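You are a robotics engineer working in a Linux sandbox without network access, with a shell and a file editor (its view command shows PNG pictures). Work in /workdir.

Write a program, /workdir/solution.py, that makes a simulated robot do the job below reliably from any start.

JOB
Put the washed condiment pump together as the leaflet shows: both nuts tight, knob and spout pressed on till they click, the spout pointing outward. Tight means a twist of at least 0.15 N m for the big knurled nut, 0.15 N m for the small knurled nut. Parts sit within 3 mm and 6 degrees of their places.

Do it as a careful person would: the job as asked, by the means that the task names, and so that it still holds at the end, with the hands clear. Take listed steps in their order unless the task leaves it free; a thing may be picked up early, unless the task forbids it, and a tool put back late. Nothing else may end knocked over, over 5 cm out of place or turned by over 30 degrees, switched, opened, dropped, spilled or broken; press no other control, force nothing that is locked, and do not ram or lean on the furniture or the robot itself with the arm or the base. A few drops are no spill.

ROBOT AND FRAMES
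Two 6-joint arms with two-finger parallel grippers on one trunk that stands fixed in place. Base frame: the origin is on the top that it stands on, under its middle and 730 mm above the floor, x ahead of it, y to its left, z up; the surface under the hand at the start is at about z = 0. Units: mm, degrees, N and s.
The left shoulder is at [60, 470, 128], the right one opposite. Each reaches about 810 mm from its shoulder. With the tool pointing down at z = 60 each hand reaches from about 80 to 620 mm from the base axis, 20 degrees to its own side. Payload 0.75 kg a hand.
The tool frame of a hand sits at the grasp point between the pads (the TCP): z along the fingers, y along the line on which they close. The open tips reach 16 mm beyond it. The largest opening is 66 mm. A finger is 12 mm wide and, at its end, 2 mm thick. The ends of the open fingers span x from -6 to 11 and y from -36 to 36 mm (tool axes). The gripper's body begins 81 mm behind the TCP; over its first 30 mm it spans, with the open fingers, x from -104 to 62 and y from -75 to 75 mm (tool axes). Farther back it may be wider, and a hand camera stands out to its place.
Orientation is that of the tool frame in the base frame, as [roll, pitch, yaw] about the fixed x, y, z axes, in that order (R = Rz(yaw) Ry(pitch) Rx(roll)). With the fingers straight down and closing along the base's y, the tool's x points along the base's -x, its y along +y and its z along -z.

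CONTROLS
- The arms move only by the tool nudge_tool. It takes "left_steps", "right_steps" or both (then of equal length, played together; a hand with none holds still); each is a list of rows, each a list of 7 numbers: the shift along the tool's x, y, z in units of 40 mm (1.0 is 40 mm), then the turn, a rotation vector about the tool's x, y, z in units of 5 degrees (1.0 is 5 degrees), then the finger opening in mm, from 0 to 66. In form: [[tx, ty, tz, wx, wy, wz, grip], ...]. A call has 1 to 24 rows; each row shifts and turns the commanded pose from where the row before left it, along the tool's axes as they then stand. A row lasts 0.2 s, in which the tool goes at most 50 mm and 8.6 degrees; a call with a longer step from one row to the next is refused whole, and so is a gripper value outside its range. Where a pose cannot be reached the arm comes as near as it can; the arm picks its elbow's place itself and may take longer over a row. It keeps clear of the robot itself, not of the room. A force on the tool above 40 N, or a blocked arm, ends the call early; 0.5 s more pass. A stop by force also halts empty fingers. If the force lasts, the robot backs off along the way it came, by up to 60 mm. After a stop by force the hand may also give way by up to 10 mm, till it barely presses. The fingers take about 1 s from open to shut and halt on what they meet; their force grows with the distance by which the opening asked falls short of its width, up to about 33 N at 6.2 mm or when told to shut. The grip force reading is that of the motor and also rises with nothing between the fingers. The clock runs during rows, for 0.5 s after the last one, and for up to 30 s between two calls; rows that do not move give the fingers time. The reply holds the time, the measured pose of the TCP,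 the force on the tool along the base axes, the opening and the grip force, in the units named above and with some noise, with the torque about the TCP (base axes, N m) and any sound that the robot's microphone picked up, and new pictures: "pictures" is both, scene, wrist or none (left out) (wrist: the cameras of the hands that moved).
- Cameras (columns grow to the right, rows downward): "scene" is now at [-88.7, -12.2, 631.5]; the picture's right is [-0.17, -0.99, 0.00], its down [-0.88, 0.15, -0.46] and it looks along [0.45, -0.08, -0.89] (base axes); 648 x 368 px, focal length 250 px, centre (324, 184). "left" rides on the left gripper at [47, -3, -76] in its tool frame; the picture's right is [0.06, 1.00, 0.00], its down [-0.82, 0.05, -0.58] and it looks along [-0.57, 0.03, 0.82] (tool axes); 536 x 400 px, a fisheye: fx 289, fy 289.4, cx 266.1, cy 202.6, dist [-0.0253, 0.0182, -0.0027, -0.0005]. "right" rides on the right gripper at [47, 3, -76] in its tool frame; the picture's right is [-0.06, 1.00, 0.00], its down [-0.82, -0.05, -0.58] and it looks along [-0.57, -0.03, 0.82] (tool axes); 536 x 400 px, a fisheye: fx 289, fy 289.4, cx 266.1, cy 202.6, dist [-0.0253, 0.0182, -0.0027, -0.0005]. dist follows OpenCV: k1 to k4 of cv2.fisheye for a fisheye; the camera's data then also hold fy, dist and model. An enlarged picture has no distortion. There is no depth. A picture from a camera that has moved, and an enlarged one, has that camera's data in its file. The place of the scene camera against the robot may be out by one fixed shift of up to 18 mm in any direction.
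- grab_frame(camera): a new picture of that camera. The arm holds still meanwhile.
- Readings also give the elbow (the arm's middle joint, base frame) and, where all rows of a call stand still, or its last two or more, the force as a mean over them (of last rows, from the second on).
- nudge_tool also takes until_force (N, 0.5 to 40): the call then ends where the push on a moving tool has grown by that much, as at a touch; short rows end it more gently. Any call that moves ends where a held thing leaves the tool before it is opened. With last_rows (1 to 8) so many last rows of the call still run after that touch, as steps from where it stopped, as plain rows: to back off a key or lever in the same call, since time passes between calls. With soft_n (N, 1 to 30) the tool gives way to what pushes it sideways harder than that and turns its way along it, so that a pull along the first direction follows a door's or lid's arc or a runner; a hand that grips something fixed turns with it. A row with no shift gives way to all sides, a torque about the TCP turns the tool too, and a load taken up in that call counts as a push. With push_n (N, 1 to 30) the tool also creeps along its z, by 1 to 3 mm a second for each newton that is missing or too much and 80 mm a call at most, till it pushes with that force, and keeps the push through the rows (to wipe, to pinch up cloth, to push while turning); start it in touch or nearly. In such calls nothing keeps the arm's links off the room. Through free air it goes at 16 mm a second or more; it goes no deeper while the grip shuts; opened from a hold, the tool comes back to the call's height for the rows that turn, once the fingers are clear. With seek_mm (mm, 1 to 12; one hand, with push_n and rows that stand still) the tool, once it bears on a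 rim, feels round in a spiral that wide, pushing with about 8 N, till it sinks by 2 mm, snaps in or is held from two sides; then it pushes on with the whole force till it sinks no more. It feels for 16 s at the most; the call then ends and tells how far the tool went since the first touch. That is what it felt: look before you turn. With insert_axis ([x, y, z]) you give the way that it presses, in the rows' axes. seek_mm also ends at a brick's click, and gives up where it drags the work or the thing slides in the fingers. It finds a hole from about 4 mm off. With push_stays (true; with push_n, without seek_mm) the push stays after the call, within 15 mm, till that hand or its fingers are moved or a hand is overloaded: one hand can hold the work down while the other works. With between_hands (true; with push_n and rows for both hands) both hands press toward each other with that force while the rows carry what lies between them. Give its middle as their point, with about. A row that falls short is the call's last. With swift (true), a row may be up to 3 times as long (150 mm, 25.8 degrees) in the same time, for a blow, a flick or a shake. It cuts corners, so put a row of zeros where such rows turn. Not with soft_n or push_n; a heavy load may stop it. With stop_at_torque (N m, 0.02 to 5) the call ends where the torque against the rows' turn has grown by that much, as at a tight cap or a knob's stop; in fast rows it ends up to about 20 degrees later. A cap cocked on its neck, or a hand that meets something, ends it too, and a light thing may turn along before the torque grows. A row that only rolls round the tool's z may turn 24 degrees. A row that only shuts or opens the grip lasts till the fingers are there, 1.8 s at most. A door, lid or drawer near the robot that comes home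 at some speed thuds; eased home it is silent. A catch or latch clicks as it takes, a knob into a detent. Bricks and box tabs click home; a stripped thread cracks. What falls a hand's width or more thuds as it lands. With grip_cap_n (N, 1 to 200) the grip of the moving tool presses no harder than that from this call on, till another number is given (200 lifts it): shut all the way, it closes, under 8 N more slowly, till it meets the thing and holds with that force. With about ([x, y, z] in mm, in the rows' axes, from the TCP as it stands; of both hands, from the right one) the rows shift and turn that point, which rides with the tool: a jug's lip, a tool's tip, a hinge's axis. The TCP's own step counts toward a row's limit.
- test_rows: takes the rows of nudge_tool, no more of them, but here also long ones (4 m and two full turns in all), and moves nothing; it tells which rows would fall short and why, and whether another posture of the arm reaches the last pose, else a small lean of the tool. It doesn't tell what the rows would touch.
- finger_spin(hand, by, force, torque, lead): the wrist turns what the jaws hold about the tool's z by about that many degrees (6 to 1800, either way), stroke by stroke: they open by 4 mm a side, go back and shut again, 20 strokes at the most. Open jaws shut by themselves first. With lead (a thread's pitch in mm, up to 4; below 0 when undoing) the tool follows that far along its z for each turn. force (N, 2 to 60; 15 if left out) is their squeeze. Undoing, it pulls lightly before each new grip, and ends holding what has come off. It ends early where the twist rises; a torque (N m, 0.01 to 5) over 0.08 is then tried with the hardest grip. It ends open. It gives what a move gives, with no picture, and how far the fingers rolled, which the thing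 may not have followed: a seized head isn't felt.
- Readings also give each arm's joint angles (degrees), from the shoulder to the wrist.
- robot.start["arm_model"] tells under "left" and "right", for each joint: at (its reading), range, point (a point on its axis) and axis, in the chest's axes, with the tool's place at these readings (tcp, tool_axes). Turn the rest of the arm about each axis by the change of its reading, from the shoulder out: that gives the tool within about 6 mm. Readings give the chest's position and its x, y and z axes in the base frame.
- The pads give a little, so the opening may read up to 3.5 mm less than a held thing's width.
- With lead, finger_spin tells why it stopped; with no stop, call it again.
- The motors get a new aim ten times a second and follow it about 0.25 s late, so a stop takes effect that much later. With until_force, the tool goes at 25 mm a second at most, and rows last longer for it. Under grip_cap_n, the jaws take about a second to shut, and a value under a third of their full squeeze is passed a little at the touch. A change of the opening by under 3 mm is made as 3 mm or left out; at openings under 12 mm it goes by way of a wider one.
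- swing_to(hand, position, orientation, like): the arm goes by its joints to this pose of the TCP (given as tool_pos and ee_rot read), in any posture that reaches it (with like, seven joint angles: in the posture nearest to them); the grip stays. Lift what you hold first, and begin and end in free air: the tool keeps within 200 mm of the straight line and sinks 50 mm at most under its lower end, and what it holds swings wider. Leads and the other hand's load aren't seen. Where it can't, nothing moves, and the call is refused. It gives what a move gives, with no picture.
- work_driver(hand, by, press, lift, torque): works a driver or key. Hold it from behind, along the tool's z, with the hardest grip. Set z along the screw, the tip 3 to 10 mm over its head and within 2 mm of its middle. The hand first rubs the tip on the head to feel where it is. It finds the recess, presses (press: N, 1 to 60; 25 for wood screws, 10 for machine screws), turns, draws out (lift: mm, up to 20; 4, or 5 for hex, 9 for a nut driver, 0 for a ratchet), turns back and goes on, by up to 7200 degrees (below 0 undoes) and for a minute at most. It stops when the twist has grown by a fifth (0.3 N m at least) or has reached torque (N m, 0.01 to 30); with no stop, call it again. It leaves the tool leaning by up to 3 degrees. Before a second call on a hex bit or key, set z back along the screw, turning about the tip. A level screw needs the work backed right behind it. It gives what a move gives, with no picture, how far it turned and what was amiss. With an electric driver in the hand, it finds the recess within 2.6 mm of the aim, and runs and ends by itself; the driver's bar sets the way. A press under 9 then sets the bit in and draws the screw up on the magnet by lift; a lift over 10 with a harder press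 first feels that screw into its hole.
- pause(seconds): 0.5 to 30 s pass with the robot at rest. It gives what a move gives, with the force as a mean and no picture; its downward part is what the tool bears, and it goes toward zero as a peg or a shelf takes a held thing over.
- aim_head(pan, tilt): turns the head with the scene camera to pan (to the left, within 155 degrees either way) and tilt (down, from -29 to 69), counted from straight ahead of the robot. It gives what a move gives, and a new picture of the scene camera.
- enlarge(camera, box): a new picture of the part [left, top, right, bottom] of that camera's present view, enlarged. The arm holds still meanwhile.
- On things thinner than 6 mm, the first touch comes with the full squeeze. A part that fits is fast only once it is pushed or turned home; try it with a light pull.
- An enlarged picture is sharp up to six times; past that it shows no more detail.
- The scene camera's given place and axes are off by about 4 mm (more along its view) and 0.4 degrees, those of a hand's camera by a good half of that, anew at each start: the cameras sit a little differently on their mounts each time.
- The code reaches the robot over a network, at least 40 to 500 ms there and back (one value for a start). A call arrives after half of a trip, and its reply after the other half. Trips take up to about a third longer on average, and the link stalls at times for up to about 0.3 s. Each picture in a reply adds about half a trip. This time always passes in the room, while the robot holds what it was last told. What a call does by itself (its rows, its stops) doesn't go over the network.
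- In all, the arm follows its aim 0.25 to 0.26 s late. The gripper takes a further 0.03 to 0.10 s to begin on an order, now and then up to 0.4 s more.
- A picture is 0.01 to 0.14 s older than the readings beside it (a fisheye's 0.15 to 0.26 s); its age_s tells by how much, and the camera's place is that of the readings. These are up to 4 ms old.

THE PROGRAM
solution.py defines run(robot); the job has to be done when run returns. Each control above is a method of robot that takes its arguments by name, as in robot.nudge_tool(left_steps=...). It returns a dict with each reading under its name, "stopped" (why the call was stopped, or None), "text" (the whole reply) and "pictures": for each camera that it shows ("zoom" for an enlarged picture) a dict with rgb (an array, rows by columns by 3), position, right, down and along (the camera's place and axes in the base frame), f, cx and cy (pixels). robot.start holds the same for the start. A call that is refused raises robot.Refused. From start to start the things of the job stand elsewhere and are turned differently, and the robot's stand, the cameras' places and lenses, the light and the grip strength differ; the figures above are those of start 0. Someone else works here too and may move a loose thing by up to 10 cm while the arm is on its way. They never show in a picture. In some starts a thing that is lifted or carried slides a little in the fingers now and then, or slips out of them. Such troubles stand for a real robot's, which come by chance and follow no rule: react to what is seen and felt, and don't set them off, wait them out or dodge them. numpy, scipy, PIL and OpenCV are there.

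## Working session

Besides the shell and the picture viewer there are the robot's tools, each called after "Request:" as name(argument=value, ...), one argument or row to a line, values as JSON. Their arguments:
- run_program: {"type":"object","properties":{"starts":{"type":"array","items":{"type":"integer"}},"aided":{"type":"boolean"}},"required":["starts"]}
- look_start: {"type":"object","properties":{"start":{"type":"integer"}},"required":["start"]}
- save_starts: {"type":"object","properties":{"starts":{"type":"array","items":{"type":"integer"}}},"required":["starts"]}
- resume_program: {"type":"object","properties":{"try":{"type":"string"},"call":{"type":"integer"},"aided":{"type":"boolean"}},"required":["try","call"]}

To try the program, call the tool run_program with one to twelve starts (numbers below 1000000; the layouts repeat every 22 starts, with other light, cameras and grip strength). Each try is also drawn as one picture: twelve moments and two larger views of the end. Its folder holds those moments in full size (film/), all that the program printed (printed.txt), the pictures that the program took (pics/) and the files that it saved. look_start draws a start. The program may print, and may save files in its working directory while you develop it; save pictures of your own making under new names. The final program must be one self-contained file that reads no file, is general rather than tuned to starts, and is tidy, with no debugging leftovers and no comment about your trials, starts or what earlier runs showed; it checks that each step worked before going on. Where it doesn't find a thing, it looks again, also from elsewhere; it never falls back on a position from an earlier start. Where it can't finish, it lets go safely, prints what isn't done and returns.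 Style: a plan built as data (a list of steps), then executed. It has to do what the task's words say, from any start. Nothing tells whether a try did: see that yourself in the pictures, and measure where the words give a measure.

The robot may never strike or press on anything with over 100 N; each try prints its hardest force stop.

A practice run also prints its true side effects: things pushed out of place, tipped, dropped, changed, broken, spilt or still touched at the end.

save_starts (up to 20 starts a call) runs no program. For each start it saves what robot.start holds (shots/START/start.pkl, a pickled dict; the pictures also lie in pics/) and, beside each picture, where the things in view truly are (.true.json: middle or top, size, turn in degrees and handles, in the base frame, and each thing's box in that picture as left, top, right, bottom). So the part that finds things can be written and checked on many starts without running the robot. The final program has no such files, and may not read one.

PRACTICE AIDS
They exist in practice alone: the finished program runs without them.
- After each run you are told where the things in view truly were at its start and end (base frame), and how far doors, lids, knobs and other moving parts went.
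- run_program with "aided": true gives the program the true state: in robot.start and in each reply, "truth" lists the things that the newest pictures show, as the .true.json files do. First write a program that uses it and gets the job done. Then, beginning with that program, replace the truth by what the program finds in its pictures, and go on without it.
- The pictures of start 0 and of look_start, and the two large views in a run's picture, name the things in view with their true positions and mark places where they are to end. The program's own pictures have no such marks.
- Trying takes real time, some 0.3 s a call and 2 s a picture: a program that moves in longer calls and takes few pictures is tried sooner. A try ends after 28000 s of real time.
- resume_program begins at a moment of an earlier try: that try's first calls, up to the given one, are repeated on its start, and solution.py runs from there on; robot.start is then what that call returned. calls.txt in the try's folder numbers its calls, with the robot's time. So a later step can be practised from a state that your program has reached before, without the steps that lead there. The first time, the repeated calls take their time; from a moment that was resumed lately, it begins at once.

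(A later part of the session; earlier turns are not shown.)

```bash
cd /workdir; cat src/50_arm.py src/60_bench.py
```

```text
# ---------------------------------------------------------------------------
# An arm: where its tool truly is, and how to get it where it should be.
# ---------------------------------------------------------------------------

FRICTION = vec(0.12, 0.55, 0.45, 0.17, 0.22, 0.1)
JERK = vec(0.6, 0.15, 0.55, 0.2, 0.25, 0.1)
TIP = 16.5
PAD = vec(2, 0, 0)
WIDEST = 66.0
HAND = [block((-18, 18), (-75, 75), (-100, -76)), block((-110, -60), (-28, 28), (-135, -98)),
        block((38, 62), (-14, 14), (-94, -68)), block((-62, 45), (-22, 22), (-130, -84)),
        block((-35, 35), (-32, 32), (-210, -130))]


def finger(side, opening):
    sections = ((TIP, (-4, 8.5), (0, 2.5)), (-35, (-20, 22), (2, 24)), (-52, (-25, 27), (4, 27)),
                (-78, (-20, 20), (7, 27)))
    return Hull([(x, side * (opening / 2 + u), z) for z, xs, us in sections for x in xs for u in us])


@functools.lru_cache(maxsize=None)
def jaws(opening):
    return Thing("fingers", [finger(1, opening), finger(-1, opening)])


class Link:
    """The robot's controls, and its latest readings."""

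    def __init__(self, robot):
        self.robot, self.now = robot, robot.start

    def __call__(self, control, **arguments):
        reply = getattr(self.robot, control)(**arguments)
        self.now = {**self.now, **reply}
        return reply


class Arm:
    """errors holds the offsets of the joints, of the arm's base and of the camera's mount, as the
    camera has shown them so far. lag is how far the joints' aims lie from where they come to rest."""

    def __init__(self, link, side):
        self.link, self.side = link, side
        start = link.robot.start
        self.chain = Chain(start["arm_model"][side], start["chest position"])
        self.aim = self.read_pose
        self.lag = vec(0, -0.5, -0.5, 0, 0.1, 0)
        self.grip = min(WIDEST, self.width)
        self.lens = View(start["pictures"][side])
        self.mount = inverse(self.read_pose) @ self.lens.told
        self.errors = np.zeros(18)
        self.doubt = spread(1.5, 1.5, 1.5, 3, 3, 3, 5, 5, 5, 0.3, 0.3, 0.3, 2.5, 2.5, 2.5, 0.3, 0.3, 0.3)
        self.held = None

    def reading(self, name):
        return np.array(self.link.now[f"{self.side}_{name}"], float)

    @property
    def width(self):
        return float(self.reading("width"))

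    @property
    def read_pose(self):
        return frame(self.reading("tool_pos"), Rotation.from_euler("xyz", self.reading("ee_rot"), True).as_matrix())

    @property
    def q(self):
        """The joint angles, made finer by the tool's reading."""
        q = self.reading("joint angles")[JOINTS] * self.chain.signs
        weight = vec(1, 1, 1, 1.4, 1.4, 1.4) * 0.7
        J = self.chain.jacobian(q) * weight[:, None]
        return q + np.linalg.solve(J.T @ J + np.eye(6), J.T @ (difference(self.read_pose, self.chain.pose(q)) * weight))

    def pose_at(self, q, errors=None):
        errors = self.errors if errors is None else errors
        return motion(errors[6:12], self.chain.shoulder) @ self.chain.pose(q + errors[:6])

    def camera_at(self, q, errors=None):
        errors = self.errors if errors is None else errors
        return self.pose_at(q, errors) @ self.mount @ motion(errors[12:], 0 * Z)

    @property
    def tool(self):
        return self.pose_at(self.q)

    @property
    def fingers(self):
        return jaws(round(self.width)).at(self.tool)

    @property
    def load(self):
        """The held thing, in the base frame."""
        return self.held.moved(self.tool)

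    def postures(self, T):
        """The joint angles that bring the tool to poses; NaN where the arm is not at ease."""
        q = self.chain.postures(inverse(motion(self.errors[6:12], self.chain.shoulder)) @ T) - self.errors[:6]
        q[..., 5] = wrap(q[..., 5])
        easy = (self.chain.room(q) > 3) & (q[..., 2] > 30) & (np.abs(q[..., 3]) < 135) & (q[..., 4] > 12)
        return np.where(easy[..., None], q, np.nan)

    def line(self, q, T, mm=10.0):
        """Joint angles along the straight way from posture q to a pose, or None."""
        begin = self.pose_at(q)
        way = difference(T, begin)
        count = int(max(norm(way[:3]) / mm, norm(way[3:]) / 5)) + 1
        path = self.postures(np.array([between(begin, T, (k + 1) / count) for k in range(count)]))
        return list(path) if (np.abs(np.diff([q, *path], axis=0)) < 25).all() else None

    def sweep(self, a, b, mm=30.0):
        """Joint angles along the way from one posture to another."""
        poses = [self.chain.pose(q) for q in np.linspace(a, b, 9)]
        steps = np.array([difference(*pair) for pair in zip(poses, poses[1:])])
        count = int(8 * max(norm(steps[:, :3], axis=1).max() / mm, norm(steps[:, 3:], axis=1).max() / 6)) + 1
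        return list(np.linspace(a, b, count + 1)[1:])

    def play(self, aims, **options):
        """Sends the tool's aim through the poses. The robot rounds the rows, so the aim is rounded too."""
        rows = []
        for aim in aims:
            way = difference(aim, self.aim)
            for left in range(int(max(norm(way[:3]) / 48, norm(way[3:]) / 8.3)) + 1, 0, -1):
                step = inverse(self.aim) @ between(self.aim, aim, 1 / left)
                shift, twist = np.round(step[:3, 3], 1), np.round(rotvec_of(step[:3, :3]), 2)
                self.aim = self.aim @ frame(shift, turn(twist))
                rows.append([*(shift / 40).tolist(), *(twist / 5).tolist(), self.grip])
        for first in range(0, len(rows), 24):
            reply = self.link("nudge_tool", **{f"{self.side}_steps": rows[first:first + 24]}, **options)
            if reply["stopped"]:
                break
        return reply

    def follow(self, path, learn=0.6, ease=True, **options):
        """Drives the joints along a path, each aimed ahead by its friction, then takes the strain off."""
        begin = self.q
        ahead = FRICTION * np.clip(np.diff([begin, *path], axis=0) / 0.03, -1, 1)
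        aims = [begin + ahead[0], *(path + ahead)] + [path[-1] + ahead[-1], path[-1]] * ease
        reply = self.play([self.chain.pose(q + self.lag) for q in aims], **options)
        if not reply["stopped"]:
            moved = np.ptp([begin, *path], axis=0) > 0.02
            self.lag = self.lag + learn * np.where(moved, 1, 0.5) * np.clip(path[-1] - self.q, -1, 1)
        return reply

    def rest(self):
        self.play([self.chain.pose(self.q + self.lag)])

    def glide(self, T, mm=10.0, **options):
        path = self.line(self.q, T, mm)
        if path is None:
            raise Setback("the arm does not reach there")
        return self.follow(path, **options)

    def inch(self, T, point=PAD, swivel=0.1, learn=0.4):
        """A small move by as few joints as will do, since each sticks and slips. What counts is a
        point in the tool's frame; swivel is the mm that a degree's turn about the vertical is worth."""
        q, tool = self.q, self.tool
        weight = vec(1, 1, 0.6, 0.3, 0.3, swivel)
        wanted = np.r_[apply(T, point) - apply(tool, point), difference(T, tool)[3:]] * weight
        J = self.chain.jacobian(q + self.errors[:6])
        J[:3] += np.radians(np.cross(J[3:].T, tool[:3, :3] @ point)).T
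        J *= weight[:, None]
        options = []
        for used in itertools.product((0, 1), repeat=6):
            step = np.linalg.solve((J * used).T @ (J * used) + 0.005 * np.eye(6), (J * used).T @ wanted)
            options.append((norm(wanted - J @ step) ** 2 + norm(JERK * used) ** 2, step))
        step = min(options, key=lambda option: option[0])[1]
        return self.follow(list(np.linspace(q, q + step, int(norm(wanted[:3]) / 1.5) + 2)[1:]), learn)

    def settle(self, T, point=PAD, mm=0.6, swivel=0.1, tries=4):
        for _ in range(tries):
            miss = np.r_[apply(T, point) - apply(self.tool, point), difference(T, self.tool)[5]]
            if norm(miss * (1, 1, 0.3, swivel)) < mm:
                break
            self.inch(T, point, swivel)

    def set_grip(self, opening, **options):
        self.grip = float(np.clip(opening, 0, WIDEST))
        return self.play([self.aim], **options)

    def view(self, around=None):
        """A picture from the hand's camera: whole, or enlarged round some points."""
        camera = self.camera_at(self.q)
        if around is None:
            return View(self.link("grab_frame", camera=self.side)["pictures"][self.side], camera)
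        self.lens.T, size = camera, self.lens.size
        pixels = np.clip(self.lens.project(around), 0, size)
        half = np.clip(np.ptp(pixels, axis=0).max() / 2 + 15, 60, 150)
        middle = np.clip((pixels.min(0) + pixels.max(0)) / 2, half, size - half)
        box = [int(edge) for edge in (*(middle - half), *(middle + half))]
        return View(self.link("enlarge", camera=self.side, box=box)["pictures"]["zoom"], camera)

    def calibrate(self, view, things, hiders, rolls=(0,)):
        """Corrects the arm's errors, and the view's pose, by things whose places are known."""
        q = self.q
        camera = self.camera_at(q)
        H = np.transpose([difference(self.camera_at(q, self.errors + 0.01 * e), camera) * 100 for e in np.eye(18)])
        lever = np.eye(6)
        lever[:3, 3:] = np.radians(np.cross(np.eye(3), view.eye - view.on_level(view.centre, 0)[0])).T
        doubt = H @ self.doubt @ H.T + spread(0.3, 0.3, 0.3, 0.08, 0.08, 0.08) \
            + lever @ spread(0.5, 0.5, 0.4, 0.15, 0.15, 0.2) @ lever.T
        found = sight(things, view, view.eye, doubt, hiders, rolls)
        if found.share < 0.55 or found.count < 60:
            return found
        shown = difference(inverse(found.move) @ camera, camera)
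        gain = self.doubt @ H.T
        self.errors = self.errors + gain @ np.linalg.solve(doubt, shown)
        self.doubt = self.doubt - gain @ found.information @ np.linalg.solve(np.eye(6) + doubt @ found.information, gain.T)
        view.T = self.camera_at(q) @ inverse(camera) @ view.T
        return found


# ---------------------------------------------------------------------------
# What is on the bench, and how much room it leaves to a hand.
# ---------------------------------------------------------------------------

BOARD_TOP = 8.0


class Bench:
    """things: all that has been found, by name. fitted: the parts that are in the pump.
    clutter: points that stand for whatever else is on the table."""

    def __init__(self):
        self.things = {}
        self.fitted = ["body"]
        self.clutter = np.zeros((0, 3))

    @property
    def pump(self):
        return [self.things[name] for name in self.fitted if name in self.things]

    def others(self, *names):
        return [thing for name, thing in self.things.items() if name not in names]

    def move_pump(self, move):
        for thing in self.pump:
            self.things[thing.name] = thing.moved(move)

    def floor(self, points, margin=0.0):
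        """The height of the table or of a board under points."""
        height = np.zeros(points.shape[:-1])
        for board in (self.things[name] for name in BOARDS if name in self.things):
            slab = board.shapes[0]
            over = (apply(inverse(board.T), points) @ slab.sides.T < slab.offsets[:-2] + margin).all(-1)
            height[over] = BOARD_TOP
        return height

    def beads(self, *but):
        """Points on all that rises above the floor."""
        clouds = [self.clutter, POLE.beads(), FOOT.beads()]
        for thing in self.others(*but):
            cloud = thing.beads()
            clouds.append(cloud[cloud[:, 2] > BOARD_TOP + 1] if thing.name in BOARDS else cloud)
        return np.concatenate(clouds)


def distance_to(hull, points):
    return (points @ hull.normals.T - hull.offsets).max(1).min(initial=100.0)


def hand_room(T, opening, beads):
    """How far the points lie from the fingers and from the rest of the hand, beyond what each needs."""
    points = apply(inverse(T), beads)
    points = points[(np.abs(points - (-20, 0, -95)) < (130, 115, 150)).all(1)]
    points[:, 1] = np.abs(points[:, 1])
    behind = points[points[:, 2] < -40]
    return min(distance_to(jaws(opening).shapes[0], points) - 2, *(distance_to(part, behind) - 7 for part in HAND))


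def floor_room(T, opening, bench):
    """The same for the floor, and for many poses at once."""
    rooms = []
    for shapes, need in ((jaws(opening).shapes, 1.5), (HAND, 7)):
        corners = np.concatenate([shape.corners for shape in shapes])
        points = corners @ np.swapaxes(T[..., :3, :3], -1, -2) + T[..., None, :3, 3]
        rooms.append((points[..., 2] - bench.floor(points, 1.5)).min(-1) - need)
    return np.minimum(*rooms)


def forearm_room(arm, q, tree):
    elbow, wrist = arm.chain.skeleton(q + arm.errors[:6])[0][[2, 4]]
    return tree.query(np.linspace(elbow, wrist, 10))[0].min() - 45
```

```bash
cd /workdir; cat src/65_grasps.py; for f in build.py dbg.py known.py p2.py p3.py show.sh lib.py; do echo "#### $f"; cat dev/$f; done
```

```text
# ---------------------------------------------------------------------------
# Choosing grasps and routes.
# ---------------------------------------------------------------------------

Grip = namedtuple("Grip", "width heights spins tilts lean")
Grip.__doc__ = """How a part is held: across this width, at one of these heights on its axis (the first
is best), turned by one of the spins round that axis and tilted about the jaws' line, best by lean."""
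ROUND, WIDE = tuple(range(0, 360, 15)), tuple(range(-60, 61, 10))
GRIPS = {
    "inlet ball": Grip(19, (10.5, 12), ROUND, WIDE, 10),
    "outlet ball": Grip(14, (9, 10), ROUND, WIDE, 10),
    "spring": Grip(28, (48, 42, 53), ROUND, WIDE, 15),
    "plunger": Grip(11.8, (72, 82, 62), ROUND, WIDE, 15),
    "cover plate": Grip(58, (4,), (0, 180), WIDE, 0),
    "big nut": Grip(47, (11, 14), ROUND, WIDE, 15),
    "small nut": Grip(33, (9.5, 11.5), ROUND, WIDE, 15),
    "spout": Grip(29, (20, 14, 26, 9), ROUND + (82, 98, 262, 278), tuple(range(-180, 180, 10)), 15),
    "first collar": Grip(24, (10, 12), ROUND, WIDE, 15),
    "second collar": Grip(24, (10, 12), ROUND, WIDE, 15),
    "knob": Grip(37.6, (19, 22), ROUND, tuple(range(-180, 180, 10)), 15),
}
UNSYMMETRIC = ("cover plate", "spout")
REVERSIBLE = ("spring", "small nut", "first collar", "second collar", "cover plate")
BITE = 6.0
BACK_OFF = 55.0
RELAY = 5.5
Choice = namedtuple("Choice", "cost arm thing grasp opening goal")
NO_CHOICE = Choice(np.inf, None, None, None, None, None)


def jaw_opening(name, gap):
    return int(min(GRIPS[name].width + 2 * gap, WIDEST))


@functools.lru_cache(maxsize=None)
def grasps(name):
    """The tool's poses in the part's frame, by height, tilt and spin, and what each costs."""
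    grip, cloud = GRIPS[name], KINDS[name].thing.cloud
    jutting = cloud[np.hypot(*cloud[:, :2].T) > grip.width / 2 + 2] if name in ("spout", "plunger") else cloud[:0]
    poses = np.zeros((len(grip.heights), len(grip.tilts), len(grip.spins), 4, 4))
    costs = np.zeros(poses.shape[:3])
    for i, j, k in np.ndindex(costs.shape):
        R = turn(Z * grip.spins[k]) @ turn(Y * -grip.tilts[j]) @ DOWN
        T = poses[i, j, k] = frame(grip.heights[i] * Z - R @ (PAD + (TIP - BITE) * Z), R)
        room = min(hand_room(T, jaw_opening(name, gap), jutting) for gap in (0, 4, 8))
        costs[i, j, k] = 0.7 * i + (min(abs(grip.tilts[j] - grip.lean), 70) / 25) ** 2 + cramp(room + 1)
    return poses, costs


def cramp(room):
    """The cost of having so few mm to spare."""
    return np.where(room < 0, np.inf, np.clip(1 - room / 6, 0, 1) ** 2 * 3)


def strain(q):
    """The cost of postures: a stretched elbow, a straight wrist and a rolled forearm serve badly."""
    cost = (np.maximum(75 - q[..., 2], 0) / 15) ** 2 + (np.maximum(40 - q[..., 4], 0) / 12) ** 2 \
        + (q[..., 3] / 70) ** 2 + (np.maximum(np.abs(q[..., 5]) - 130, 0) / 30) ** 2
    return np.nan_to_num(cost, nan=np.inf, posinf=np.inf)


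def backed(T, mm):
    return T @ frame(-mm * Z)


def rate(arm, thing, bench, gap, rise=25.0, beads=None):
    """What each grasp of a thing costs where it is. Without beads, only the floor is heeded."""
    poses, costs = grasps(thing.name)
    poses, opening = thing.T @ poses, jaw_opening(thing.name, gap)
    lifted = frame(rise * Z) @ poses
    q = arm.postures(poses)
    costs = costs + np.maximum(strain(q), 0.5 * strain(arm.postures(lifted)))
    costs[~np.isfinite(strain(arm.postures(backed(poses, 30))))] = np.inf
    viable = np.isfinite(costs)
    costs[viable] += cramp(2 * floor_room(poses[viable], opening, bench))
    if beads is not None:
        tree = cKDTree(beads)
        near = beads[norm(beads - thing.middle, axis=1) < 330]
        for index in zip(*np.nonzero(np.isfinite(costs))):
            costs[index] += cramp(min(hand_room(poses[index], opening, near), hand_room(lifted[index], opening, near),
                                      forearm_room(arm, q[index], tree)))
    return costs


def best_pair(name, here, there):
    """The cheapest grasp that serves in two places: its cost, its index, and its spin's index there."""
    spins = np.broadcast_to(np.arange(here.shape[2]), here.shape)
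    if name not in UNSYMMETRIC:
        there, spins = there.min(2, keepdims=True), np.broadcast_to(there.argmin(2)[..., None], here.shape)
    total = here + there - np.nan_to_num(grasps(name)[1], posinf=0)
    index = np.unravel_index(np.argmin(total), total.shape)
    return total[index], index, spins[index]


def ends(thing):
    """The thing, and the same turned over where that makes no difference."""
    flip = about(thing.centre, turn(X * 180))
    return [thing] + [thing.at(thing.T @ flip)] * (thing.name in REVERSIBLE)


class Planner:
    def __init__(self, arms, bench):
        self.arms, self.bench = arms, bench

    def picks(self, arm, thing):
        """Ways to take a thing up: (thing, opening, costs of its grasps)."""
        beads, found = self.bench.beads(thing.name), []
        for end in ends(thing):
            way = np.nan_to_num(np.abs(arm.postures(end.T @ grasps(thing.name)[0]) - arm.q)[..., 3:].sum(-1))
            for gap, extra in ((8, 0), (4, 1.5)):
                costs = rate(arm, end, self.bench, gap, beads=beads) + extra + np.minimum(way / 30, 1.5)
                found.append((end, jaw_opening(thing.name, gap), costs))
        return [pick for pick in found if np.isfinite(pick[2]).any()]

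    @staticmethod
    def choose(arm, picks, goal, there, extra=0.0):
        choices = [NO_CHOICE]
        for thing, opening, here in picks:
            cost, index, spin = best_pair(thing.name, here, there)
            poses = grasps(thing.name)[0]
            spun = goal.T @ poses[(*index[:2], spin)] @ inverse(poses[index])
            choices.append(Choice(cost + extra, arm, thing, poses[index], opening, spun))
        return min(choices, key=lambda choice: choice.cost)

    def free_spots(self, name):
        """Places on the table with room all round, that both arms reach."""
        spots = np.array(list(itertools.product(range(120, 330, 30), range(-330, 100, 30), [0])), float)
        beads = np.concatenate([self.bench.beads(name)] + [self.bench.things[board].beads() for board in BOARDS
                                                           if board in self.bench.things])
        room = cKDTree(beads[beads[:, 2] < 140, :2]).query(spots[:, :2])[0]
        reach = norm((spots - self.arms[0].chain.shoulder)[:, :2], axis=1)
        merit = np.minimum(room, 110) - 0.25 * np.abs(reach - 430)
        spots, merit, chosen = spots[room > 60], merit[room > 60], []
        for spot in spots[np.argsort(-merit)]:
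            if all(norm(spot - other) > 70 for other in chosen):
                chosen.append(spot)
        return chosen[:4]

    def relay(self, name, picks, at_seat, beads):
        """The best way to set a part down elsewhere, from where it can go on to its seat."""
        thing, main = self.bench.things[name], self.arms[0]
        rests = [resting(thing, R, spot) for spot in self.free_spots(name) for R in KINDS[name].steady]
        tables = [rate(main, rest, self.bench, 6) + RELAY + angle_between(rest.axis, Z) / 60 for rest in rests]
        onward = [best_pair(name, table, at_seat)[0] for table in tables]
        by_way = np.min([table + cost for table, cost in zip(tables, onward)], axis=0)
        onward = [min(cost, best_pair(name, table, by_way)[0]) for table, cost in zip(tables, onward)]

        def transfer(arm, rest, cost, beads=None):
            if beads is not None and np.isfinite(cost):
                cost = max(cost, min(best_pair(name, rate(main, rest, self.bench, 6, beads=beads), there)[0] + RELAY
                                     for there in (at_seat, by_way)))
            return self.choose(arm, picks[arm], rest, rate(arm, rest, self.bench, 6, beads=beads), cost)

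        ways = [(arm, *pair) for arm in picks for pair in zip(rests, onward) if picks[arm] and np.isfinite(pair[1])]
        ways.sort(key=lambda way: transfer(*way).cost)
        return min([transfer(*way, beads) for way in ways[:6]], key=lambda choice: choice.cost, default=NO_CHOICE)

    def plan(self, name, seat, rise):
        """How to take a part up so as to bring it to its seat, or first to a better place on the table.
        Returns the choice and whether its goal is the seat."""
        main, thing, beads = self.arms[0], self.bench.things[name], self.bench.beads(name)
        at_seat = rate(main, thing.at(seat), self.bench, 4, rise, beads)
        picks = {main: self.picks(main, thing)}
        choice = direct = self.choose(main, picks[main], thing.at(seat), at_seat)
        if direct.cost > 2 * RELAY:
            picks.update({arm: self.picks(arm, thing) for arm in self.arms[1:]})
            choice = min(direct, self.relay(name, picks, at_seat, beads), key=lambda choice: choice.cost)
        if choice.cost == np.inf:
            raise Setback(f"there is no room to take hold of the {name}")
        return choice, choice is direct

    def route(self, arm, goal, *but):
        """Joint angles along a way to a posture that keeps the hand and its load clear of everything."""
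        beads = self.bench.beads(*but)
        tree = cKDTree(beads)

        def room(q):
            T = arm.pose_at(q)
            rooms = [hand_room(T, round(arm.grip if arm.held is None else arm.width), beads),
                     floor_room(T, round(WIDEST), self.bench), forearm_room(arm, q, tree)]
            if arm.held is not None:
                load = arm.held.moved(T).beads()
                rooms += [tree.query(load)[0].min() - 4, (load[:, 2] - self.bench.floor(load)).min()]
            return min(rooms)

        begin, ways = arm.q, []
        needs = [(arm.pose_at(q)[:3, 3], room(q)) for q in (begin, goal)]
        for rise, fold in sorted(itertools.product((0, 5, 10, 16, 24, 34), (0, 12, 25)), key=sum):
            offset = vec(0, -rise - fold, fold, 0, 0, 0)
            corners = [begin, begin + offset, goal + offset, goal] if rise + fold else [begin, goal]
            if arm.chain.room(np.array(corners)).min() < 1:
                continue
            fine = [q for a, b in zip(corners, corners[1:]) for q in arm.sweep(a, b, 12.0)]
            slack = min(room(q) - min(25, *(spare - 1 + 0.2 * norm(arm.pose_at(q)[:3, 3] - end) for end, spare in needs))
                        for q in fine)
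            ways.append((slack, [q for a, b in zip(corners, corners[1:]) for q in arm.sweep(a, b)]))
            if slack >= 0:
                break
        slack, path = max(ways, key=lambda way: way[0], default=(-np.inf, None))
        if slack < -10:
            raise Setback("there is no clear way for the arm")
        return path


def resting(thing, R, spot):
    """The thing in this rotation, lying on the level of a spot with its middle over it."""
    middle = R @ thing.centre
    return thing.at(frame(spot - (*middle[:2], (thing.cloud @ R.T)[:, 2].min()), R))
#### build.py
import glob,sys
src=''.join(open(f).read() for f in sorted(glob.glob('/workdir/src/[0-9]*.py')))
for f in sys.argv[1:]: src+='\n\n'+open('/workdir/dev/'+f).read()
open('/workdir/solution.py','w').write(src); compile(src,'solution.py','exec'); print(len(src.splitlines()),'lines')
#### dbg.py
import pickle, time, sys, os
from PIL import Image
np.set_printoptions(precision=2,suppress=True,linewidth=200)
LOG=open('log.txt','a'); T0=time.time(); NCALL=[0]; NPIC=[0]
def log(*a): print('[%d %.0fs]'%(NCALL[0],time.time()-T0),*a,file=LOG,flush=True)
_call=Link.__call__
def _logged(self,control,**k):
    r=_call(self,control,**k); NCALL[0]+=1
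    if r.get('stopped'): log('STOPPED',control,r['stopped'])
    for line in r['text'].split('\n'):
        if not line.startswith(('left','right','chest','head pan','time_s')) and 'times; it has' not in line and line.strip(): log('TEXT',control,line)
    return r
Link.__call__=_logged
def snap(view,groups,tag,hiders=()):
    im=np.clip(view.image,0,255).astype(np.uint8).copy()
    for things,color in zip(groups,[(255,0,255),(0,255,0),(255,255,0)]):
        if not things: continue
        for p in view.outline(things,[h for h in hiders if h not in things],6.0)[1]:
            cv2.circle(im,(int(p[0]*16),int(p[1]*16)),14,color,-1,cv2.LINE_AA,4)
    NPIC[0]+=1; name='d%03d_%s.jpg'%(NPIC[0],tag.replace(' ','_')); Image.fromarray(im).save(name,quality=88)
    d=dict(view.__dict__,fields={}); d['image']=np.clip(view.image*256,0,65535).astype(np.uint16)
    pickle.dump((d,[[(t.name,t.T) for t in g] for g in groups],[(t.name,t.T,getattr(t,'opening',None)) for t in hiders]),open(name[:4]+'.pkl','wb')); return name

_jaws=jaws
def jaws(o):
    t=_jaws(o); t.opening=o; return t
#### known.py
def known_world(s):
    sys.path.insert(0,'/workdir/dev'); import models as m
    M,Zs,truth=m.views_of(s); W={}
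    names={'pump body':'body','big knurled nut':'big nut','small knurled nut':'small nut','plunger knob':'knob','pump spout':'spout'}
    for o in truth:
        n=names.get(o['name'],o['name'])
        if n=='portion collar': n='second collar' if 'first collar' in W else 'first collar'
        if n not in KINDS: continue
        c=np.array(o['centre']); t=KINDS[n].thing
        if o['tilt']==0: T=frame((c[0],c[1],o['foot_top_z'][0]),turn(Z*o['yaw']))
        else:
            R=turn(Z*(o['yaw']+180))@turn(Y*178); T=frame(c-R@t.centre,R)
        best=None
        for R in ([np.eye(3)] if n not in('spout','spring') else [turn(Z*a) for a in range(0,360,30 if n=='spring' else 180)]):
            u=t.at(about(c,R)@T); F=sight([u],M,u.middle,spread(1,1,.1,.05,.05,3) if n!='spout' else spread(3,3,.5,1,1,3))
            if best is None or F.share>best[0]: best=(F.share,u.moved(F.move))
        W[n]=best[1]; log(n,round(best[0],2),W[n].T[:3,3])
    t=KINDS['peg board'].thing; best=None
    for yaw in range(-110,-70,4):
        u=t.at(frame((344,35,0),turn(Z*yaw))); F=sight([u],M,u.middle,spread(12,12,.1,.05,.05,3))
        if best is None or F.share>best[0]: best=(F.share,u.moved(F.move))
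    W['peg board']=best[1]; log('peg',best[0],best[1].T[:3,3])
    return W

def save(tag,A,W):
    link=A.link; A.link=None; d=dict(A.__dict__); A.link=link
    d['chain']=None; d['lens']=None; d['held']=None if A.held is None else (A.held.name,A.held.T)
    pickle.dump((d,{n:t.T for n,t in W.items()},NCALL[0]),open('state_%s.pkl'%tag,'wb')); log('SAVED',tag)
def restore(robot,path,s=0):
    d,Ts,n=pickle.load(open('/workdir/runs/'+path,'rb')); NCALL[0]=n
    link=Link(robot); now=robot.start
    class Fake: start=pickle.load(open('/workdir/shots/%d/start.pkl'%s,'rb'))
    fl=Link(Fake); A=Arm(fl,'right'); 
    for k,v in d.items():
        if k not in('chain','lens','link'): setattr(A,k,v)
    if A.held is not None: A.held=KINDS[A.held[0]].thing.at(A.held[1])
    A.link=link; link.now={**Fake.start,**now}
    return A,{n:KINDS[n].thing.at(T) for n,T in Ts.items()}
#### p2.py
PUMP=['body']
def others(W,*but): return [t for n,t in W.items() if n not in but]
def goto(A,T,lift=8):
    q=min(A.postures(T),key=lambda q:np.abs(q-A.q).sum()); up=vec(0,-lift,0,0,0,0); a=A.q
    A.follow(A.sweep(a,a+up)+A.sweep(a+up,q+up)+A.sweep(q+up,q))
def calib(A,W):
    for k,(p,yaw,tilt) in enumerate([((300,-230,290),0,0),((330,-200,230),80,0),((300,-60,200),170,15),((260,-330,170),-70,20),((200,-150,140),20,10)]):
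        T=frame(p,turn(Z*yaw)@turn(Y*tilt)@DOWN); goto(A,T,0); A.rest()
        V=A.view(); things=list(W.values()); before=A.camera_at(A.q)
        F=A.calibrate(V,things,[A.fingers],(-6,-3,0,3,6) if k==0 else (0,))
        log('cal',round(F.share,2),F.count,difference(A.camera_at(A.q),before),snap(V,[things,[A.fingers]],'cal',[A.fingers]))
    log(A.errors.reshape(3,6))

def top(thing,g):
    h,deep,yaw,tilt=g; R=thing.T[:3,:3]@turn(Z*yaw)@turn(Y*-tilt)@DOWN
    return frame(apply(thing.T,(0,0,h))-R@(PAD+(TIP-deep)*Z),R)
def see(A,W,name,s=2):
    t=W[name]; V=A.view(t.beads()); F=sight([t],V,t.middle,spread(s,s,s/2,.3,.3,1 if name in('cover plate','spout') else .01 if name!='spring' else 10),[A.fingers]+others(W,name))
    W[name]=t.moved(F.move); log('see',name,round(F.share,2),F.count,difference(W[name].T,t.T),snap(V,[[W[name]],[A.fingers]],name,[A.fingers]))
def pick(A,W,name,h,deep,yaw,tilt,opening,force=200):
    R=W[name].T[:3,:3]; g=h,deep,yaw-(bearing(R[:,0]) if name!='cover plate' else 0),tilt
    T=top(W[name],g); A.grip=opening; back=-T[:3,2]
    goto(A,shifted(T,60*back)); A.rest()
    V=A.view(); before=A.camera_at(A.q); F=A.calibrate(V,list(W.values()),[A.fingers]); log('cal',round(F.share,2),F.count,difference(A.camera_at(A.q),before))
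    see(A,W,name); T=top(W[name],g)
    for k in (25,10,4,0):
        A.glide(shifted(T,k*back)); log('  k',k,difference(A.tool,shifted(T,k*back))[:3],A.reading('ft_force'))
    A.rest(); see(A,W,name,1); T=top(W[name],g); log('at',difference(A.tool,T))
    A.set_grip(0,grip_cap_n=force); log('width',A.width,A.reading('gripper_force'),difference(A.tool,T))
    A.held=W.pop(name).moved(inverse(A.tool))
    A.glide(shifted(A.tool,30*Z)); A.rest(); inhand(A,W)
def inhand(A,W,V=None):
    t=A.load; V=V or A.view(t.beads()); F=sight([t],V,A.tool[:3,3],spread(1.5,1.5,1.5,1.5,1.5,1 if t.name in('cover plate','spout') else .01 if t.name!='spring' else 5),[A.fingers])
    new=t.moved(F.move).moved(inverse(A.tool)); log('held',round(F.share,2),F.count,difference(new.T,A.held.T),'mid',new.middle,'axis',new.axis,snap(V,[[t.moved(F.move)],[A.fingers]],'held',[A.fingers])); A.held=new
def lookpump(A,W,tag='pump'):
    things=[W[n] for n in PUMP]; hid=[A.fingers]+([A.load] if A.held else [])
    V=A.view(np.concatenate([t.beads() for t in things])); F=sight(things,V,W['body'].middle,spread(1.5,1.5,.7,.2,.2,.5),hid)
    log('pump',round(F.share,2),F.count,difference(F.move@W['body'].T,W['body'].T))
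    for n in PUMP: W[n]=W[n].moved(F.move)
    log(snap(V,[[W[n] for n in PUMP],[A.load] if A.held else []],tag,hid))
def carry_pose(A,W,spot,z,yaw):
    B=W['body'].T; R=turn_onto(turn(Z*yaw)@DOWN@A.held.axis,B[:3,2])@turn(Z*yaw)@DOWN
    return frame(apply(B,spot+z*Z)-R@A.held.T[:3,3],R)
def where(A,W,spot): 
    p=apply(inverse(W['body'].T),A.load.T[:3,3])-spot; return np.r_[p,angle_between(A.load.axis,W['body'].axis)]
def down(A,W,spot,yaw,zs,**k):
    for z in zs:
        A.glide(carry_pose(A,W,spot,z,yaw),**k); log('  z',z,where(A,W,spot),A.reading('ft_force'))
def release(A,W,by=10,up=60):
    A.rest(); t=A.load; A.set_grip(A.width+by); A.held=None; W[t.name]=t
    A.glide(shifted(A.tool,up*Z)); A.rest()
def seek(A,W,spot,**k):
    t=A.link.now['time_s']
    r=A.link('nudge_tool',right_steps=[[0,0,0,0,0,0,A.grip]]*2,insert_axis=(A.tool[:3,:3].T@-Z).tolist(),**k); log('seek',where(A,W,spot),A.reading('ft_force'),round(r['time_s']-t,1))
    A.aim=A.read_pose; A.lag=vec(0,-.35,-.5,0,.3,0)
def scene(A,W,tag,point=None):
    V=View(A.link.now['pictures']['scene']) if False else View(pickle.load(open('/workdir/shots/0/start.pkl','rb'))['pictures']['scene'])
    u,v=V.project(apply(W['body'].T,(0,0,130)))[0]; u=int(u-54); v=int(max(0,v-40))
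    r=A.link('enlarge',camera='scene',box=[u,v,u+108,v+80]); snap(View(r['pictures']['zoom']),[],tag)

_sight=sight
def sight(things,V,pivot,D,H=(),rolls=(0,)):
    if things[0].name!='spring' or len(things)>1: return _sight(things,V,pivot,D,H,rolls)
    t=things[0]; res=[]
    for a in range(0,360,40):
        S=about(t.middle,turn(t.axis*a)); F=_sight([t.moved(S)],V,pivot,D,H); F=F._replace(move=F.move@S); res.append((V.agreement([t.moved(F.move)],H),F))
    return max(res,key=lambda r:r[0])[1]
def peck(A,W,spot,yaw,entry,offsets):
    for o in offsets:
        s=spot+(o[0],o[1],0)
        for z in (entry+9,entry+3): A.glide(carry_pose(A,W,s,z,yaw))
        w0=where(A,W,spot)
        A.glide(carry_pose(A,W,s,entry-4,yaw),mm=3,learn=0); w=where(A,W,spot); log('peck',o,w0[:3],w,A.reading('ft_force'))
        if w[2]<entry-2.2 and A.reading('ft_force')[2]<5.5: return True
    return False
#### p3.py
def run(robot):
    L=Link(robot); A=Arm(L,'right')
    T=frame((364,-190,160),turn(Z*80)@DOWN)
    r=L('swing_to',hand='right',position=T[:3,3].tolist(),orientation=Rotation.from_matrix(T[:3,:3]).as_euler('xyz',True).tolist()); A.aim=T
    A.lag=vec(0,-.5,-.45,0,0,0)
    for z in (20,0,10,0): A.glide(shifted(T,z*Z),learn=.3)
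    log(A.lag); lag0=A.lag.copy()
    rng=np.random.default_rng(1); Rw=turn(Z*A.q[0]); rec=[]
    foot=lambda: apply(A.read_pose,(0,0,30))
    def J(js):
        q=A.q; M=A.chain.jacobian(q); return (M[:3]+np.radians(np.cross(M[3:].T,foot()-A.read_pose[:3,3])).T)[:,js]
    def move(dq,fr,kick=0):
        q=A.q; s=np.sign(dq)*(np.abs(dq)>.02); P=lambda d:A.chain.pose(q+A.lag+d)
        A.play(([P(dq+s*kick)] if kick>0 else [P(s*kick),P(s*kick),P(s*kick/2)] if kick<0 else [])+[P(dq+s*fr)]*2+[P(dq)]); return A.q-q
    for name,js,fr,kick in (('wrist',[3,4],vec(0,0,0,.12,.2,0),0),('wristkick',[3,4],vec(0,0,0,.05,.1,0),.4),('wristback',[3,4],vec(0,0,0,.08,.15,0),-.8),('waist',[0,4],vec(.1,0,0,0,.3,0),0)):
        log(name)
        for t in range(7):
            goal=apply(T,(0,0,30))+rng.uniform(-1.5,1.5,3)*(1,1,0); E=[]
            for k in range(7):
                e=goal-foot(); E.append((e@Rw)[:2])
                if norm(e[:2])<.3: break
                dq=np.zeros(6); dq[js]=np.linalg.solve(J(js)[:2],e[:2]); got=move(dq,fr,kick); rec.append((name,dq,got))
            p=foot(); dq=np.zeros(6); dq[1]=-5/J([1])[2,0]; q=A.q
            A.play([A.chain.pose(q+A.lag+dq*s+vec(0,.45,0,0,0,0)) for s in (0,.33,.66,1)]); d=(foot()-p)@Rw
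            log('  ',' '.join('%.1f,%.1f'%tuple(e) for e in E),'| down',d)
            A.glide(shifted(T,(0,0,0)),learn=0)
    pickle.dump(rec,open('rec.pkl','wb'))
#### show.sh
#!/bin/bash
# show.sh run [first picture] [cols]
cd /workdir/runs/$1*; grep -v 'grab_frame taken' log.txt | tail -n +${4:-1}; python /workdir/dev/mont.py /workdir/pics/a.png ${3:-5} $(ls d*.jpg | tail -n +${2:-1})
#### lib.py
import glob, pickle, json, sys, os, time
for _f in sorted(glob.glob('/workdir/src/[0-9]*.py')):
    exec(compile(open(_f).read(), _f, 'exec'), globals())
from PIL import Image
sys.path.insert(0,'/workdir/dev')
from mont import mont
np.set_printoptions(precision=2,suppress=True,linewidth=170)
def draw(view, things, hiders=(), up=1, crop=None, color=(255,0,255), spacing=4.0, base=None):
    im=np.clip(view.image,0,255).astype(np.uint8) if base is None else base
    _,px,_=view.outline(things,hiders,spacing)
    o=np.zeros(2)
    if crop is not None and len(px):
        lo=np.maximum(px.min(0)-crop,0).astype(int); hi=(px.max(0)+crop).astype(int)
        im=im[lo[1]:hi[1],lo[0]:hi[0]]; o=lo
    im=cv2.resize(im,None,fx=up,fy=up,interpolation=cv2.INTER_CUBIC)
    for p in px:
        q=((p-o+0.5)*up-0.5)*16
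        cv2.circle(im,(int(q[0]),int(q[1])),14,color,-1,cv2.LINE_AA,4)
    return im
def survey_rec(s):
    d=glob.glob(f'/workdir/runs/00[78]_start{s}')[0]
    L=pickle.load(open(d+'/rec.pkl','rb'))
    truth={}
    for n,k,r in L:
        for o in r.get('truth',[]) or []: truth[(o['name'],tuple(o['centre']))]=o
    scene=[r for n,k,r in L if n=='aim_head'][0]['pictures']['scene']
    zooms=[r['pictures']['zoom'] for n,k,r in L if n=='enlarge']
    return scene,zooms,list(truth.values())
def mosaic_of(scene,zooms):
    tiles=[]
    for z in zooms[:9]:
        k=z['f']/scene['f']; u=int(round(scene['cx']-z['cx']/k)); v=int(round(scene['cy']-z['cy']/k))
        ref=scene['rgb'][v:v+92,u:u+162].astype(np.float32); small=cv2.resize(z['rgb'],(162,92),interpolation=cv2.INTER_AREA).astype(np.float32)
        ok=(ref.max(2)<240)&(ref.min(2)>30)
        g=np.median(ref[ok]/np.maximum(small[ok],1),axis=0)
        tiles.append(np.clip(z['rgb']*g,0,255).astype(np.uint8))
    M=np.vstack([np.hstack(tiles[3*i:3*i+3]) for i in range(3)])
    return dict(zooms[0],rgb=M)

def load_view(run,k):
    d,groups,hid=pickle.load(open(glob.glob(f'/workdir/runs/{run:03d}_*/d{k:03d}.pkl')[0],'rb'))
    V=View.__new__(View); V.__dict__=d; V.image=d['image'].astype(np.float32)/256
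    mk=lambda n,T,o=None: (jaws(o) if n=='fingers' else KINDS[n].thing).at(T)
    return V,[[mk(*t) for t in g if t[0] in KINDS] for g in groups],[mk(*t) for t in hid if t[0] in KINDS or t[0]=='fingers']
```

```bash
cd /workdir; ls runs start0/pics pics 2>/dev/null | head -120; cat dev/t24.py; cat dev/mont.py; cat dev/models.py | tail -40
```

```text
pics:
a.png
b.png
leaf0.png
m.png
m0.png
ov0.png
ov1.png
ov2.png
ov3.png
z1.png
z18.png
z2.png

runs:
002_start0
003_start1
003_start18
003_start2
004_start0
005_start0
006_start0
006_start2
006_start4
007_start0
007_start1
007_start2
007_start3
007_start4
007_start5
007_start6
007_start7
007_start8
007_start9
008_start10
008_start11
008_start12
008_start13
008_start14
008_start15
008_start16
008_start17
008_start18
008_start19
009_start0
010_start0
011_start0
012_start0
012_start5
013_start0
013_start5
014_start0
015_start0
016_start0
017_start0
018_start0
019_start0
020_start0
021_start0
022_start0
023_start0
024_start0
025_start0
026_start0
027_start0
028_start0

start0/pics:
000_left.json
000_left.png
000_right.json
000_right.png
000_scene.json
000_scene.png
from lib import *
import builtins
def log(*a): pass
exec(open('/workdir/dev/known.py').read())
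st=pickle.load(open('/workdir/shots/0/start.pkl','rb'))
class R: start=st
L=Link(R); arms=[Arm(L,'right'),Arm(L,'left')]
B=Bench(); B.things=known_world(0); P=Planner(arms,B)
for n,spot,z in (('inlet ball',BARREL,109),('spring',BARREL,80),('plunger',BARREL,85),('cover plate',0*Z,85),('small nut',RISER,93),('spout',RISER,110),('knob',BARREL,170)):
    t=time.time(); c,d=P.plan(n,B.things['body'].T@frame(spot+z*Z),40)
    print(n,d,round(float(c.cost),1),c.arm.side,c.opening,'tilt',angle_between(c.grasp[:3,2],-Z).round(),c.arm.postures(c.thing.T@c.grasp),c.arm.postures(c.goal@c.grasp),c.goal[:3,3],c.goal[:3,2],round(time.time()-t,1))
    t=time.time(); p=P.route(c.arm,c.arm.postures(backed(c.thing.T@c.grasp,55))); print('   route',len(p),round(time.time()-t,1))
import sys
from PIL import Image
def mont(files,out,cols=3,w=536,h=400):
    rows=(len(files)+cols-1)//cols
    W=Image.new('RGB',(cols*w,rows*h))
    from PIL import ImageDraw
    for k,f in enumerate(files):
        im=Image.open(f).convert('RGB') if isinstance(f,str) else Image.fromarray(f)
        s=min(w/im.width,h/im.height)
        im=im.resize((int(im.width*s),int(im.height*s)),Image.LANCZOS)
        if isinstance(f,str): ImageDraw.Draw(im).text((3,3),f.split('/')[-1],fill=(255,0,255))
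        W.paste(im,((k%cols)*w,(k//cols)*h))
    W.save(out)
if __name__=='__main__':
    mont(sys.argv[3:],sys.argv[1],int(sys.argv[2]),340,340)
                for a in alt:
                    P2,px2,n2=V.outline([Thing('x',a,t.T)],(),1.0)
                    d,i=cKDTree(np.c_[P2]).query(P)
                    c=((px2[i]-px)*n2[i]).sum(1)*np.sign((n2[i]*n).sum(1))/0.2
                    cols.append(np.where((np.abs((n2[i]*n).sum(1))>0.95)&(np.abs(c)<3*V.scale(P[0])),c,0))
                JJ.append(np.c_[Jp,np.array(cols).T]);GG.append(gap);WW.append(w/(1+(gap/(0.3*reach))**2)**1.5)
            if not JJ: continue
            J=np.vstack(JJ);gap=np.concatenate(GG);w=np.concatenate(WW)
            A=J.T@(J*w[:,None]);b=J.T@(w*gap); A[:6,:6]+=np.linalg.inv(I['doubt'])*0.5
            K=A[6:,:6]@np.linalg.inv(A[:6,:6])
            H+=A[6:,6:]-K@A[:6,6:]; g+=b[6:]-K@b[:6]
        d=np.linalg.solve(H,g)
        for k,v in zip(keys,d): p[k]+=float(np.clip(v,-3,3))
    if verbose: print({k:round(p[k],2) for k in keys},'share',np.round(np.mean(shares),2),len(shares))
    return p
def views_of(s):
    scene,zooms,truth=survey_rec(s); T=pickle.load(open('/workdir/dev/camT.pkl','rb'))[s]
    return View(mosaic_of(scene,zooms),T),[View(z,T) for z in zooms[9:]],truth
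P1=dict(P0,cr=12,cb=6.3,ch=15,Nr=23.5,Nb=6.3,Nh=21,nr=16.5,nb=11.4,nh=14,pL=148,pW=58,pH=8,px=-33,pb=18.9,qx=37,qb=11.8,
 gr=14.9,gh=16.3,o0=6,o1=9.6,sr=5.9,sh=97.5,kr=18.8,k0=12.2,kf=2.7,ks=10.8,bL=134.4,bW=74.5,bH=17.8,bC=18,bx=-33,br=20.9,bh=85,tr=18,th=107,tb=15.3,rx=37,rr=13.9,rh=85,ur=11,uh=128,ub=7.6)
def world_of(s):
    M,Zs,truth=views_of(s); W=[]
    for o in truth:
        t=true_thing(o,P1)
        if t is None: continue
        F=fit([t],[M],t.T[:3,3],spread(1,1,.05,.01,.01,1),reaches=(3,2,1.5)); W.append(t.at(F.move@t.T))
    return W
def localise(V,W,rolls=(-6,-3,0,3,6),reach=50):
    T0=V.T.copy(); best=None
    for r in rolls:
        V.T=T0@frame(R=turn(Z*r))
        sh,sc=V.best_shift(W,reach,blur=3)
        if best is None or sc>best[0]:
            a,b=V.rays([V.centre,V.centre+sh]); best=(sc,about(V.eye,turn_onto(b,a))@V.T)
    V.T=T0; move=T0@inverse(best[1])
    x=np.r_[apply(move,V.eye)-V.eye,rotvec_of(move[:3,:3])]
    F=fit(W,[V],V.eye,spread(20,20,20,6,6,6),start=x,reaches=(12,10,8,6,4,3,2,1.5,1.5,1.5))
    V.T=inverse(F.move)@T0
    return F,best[0]
def toolT(r,h): return frame(r[h+'_tool_pos'],Rotation.from_euler('xyz',r[h+'_ee_rot'],degrees=True).as_matrix())
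```

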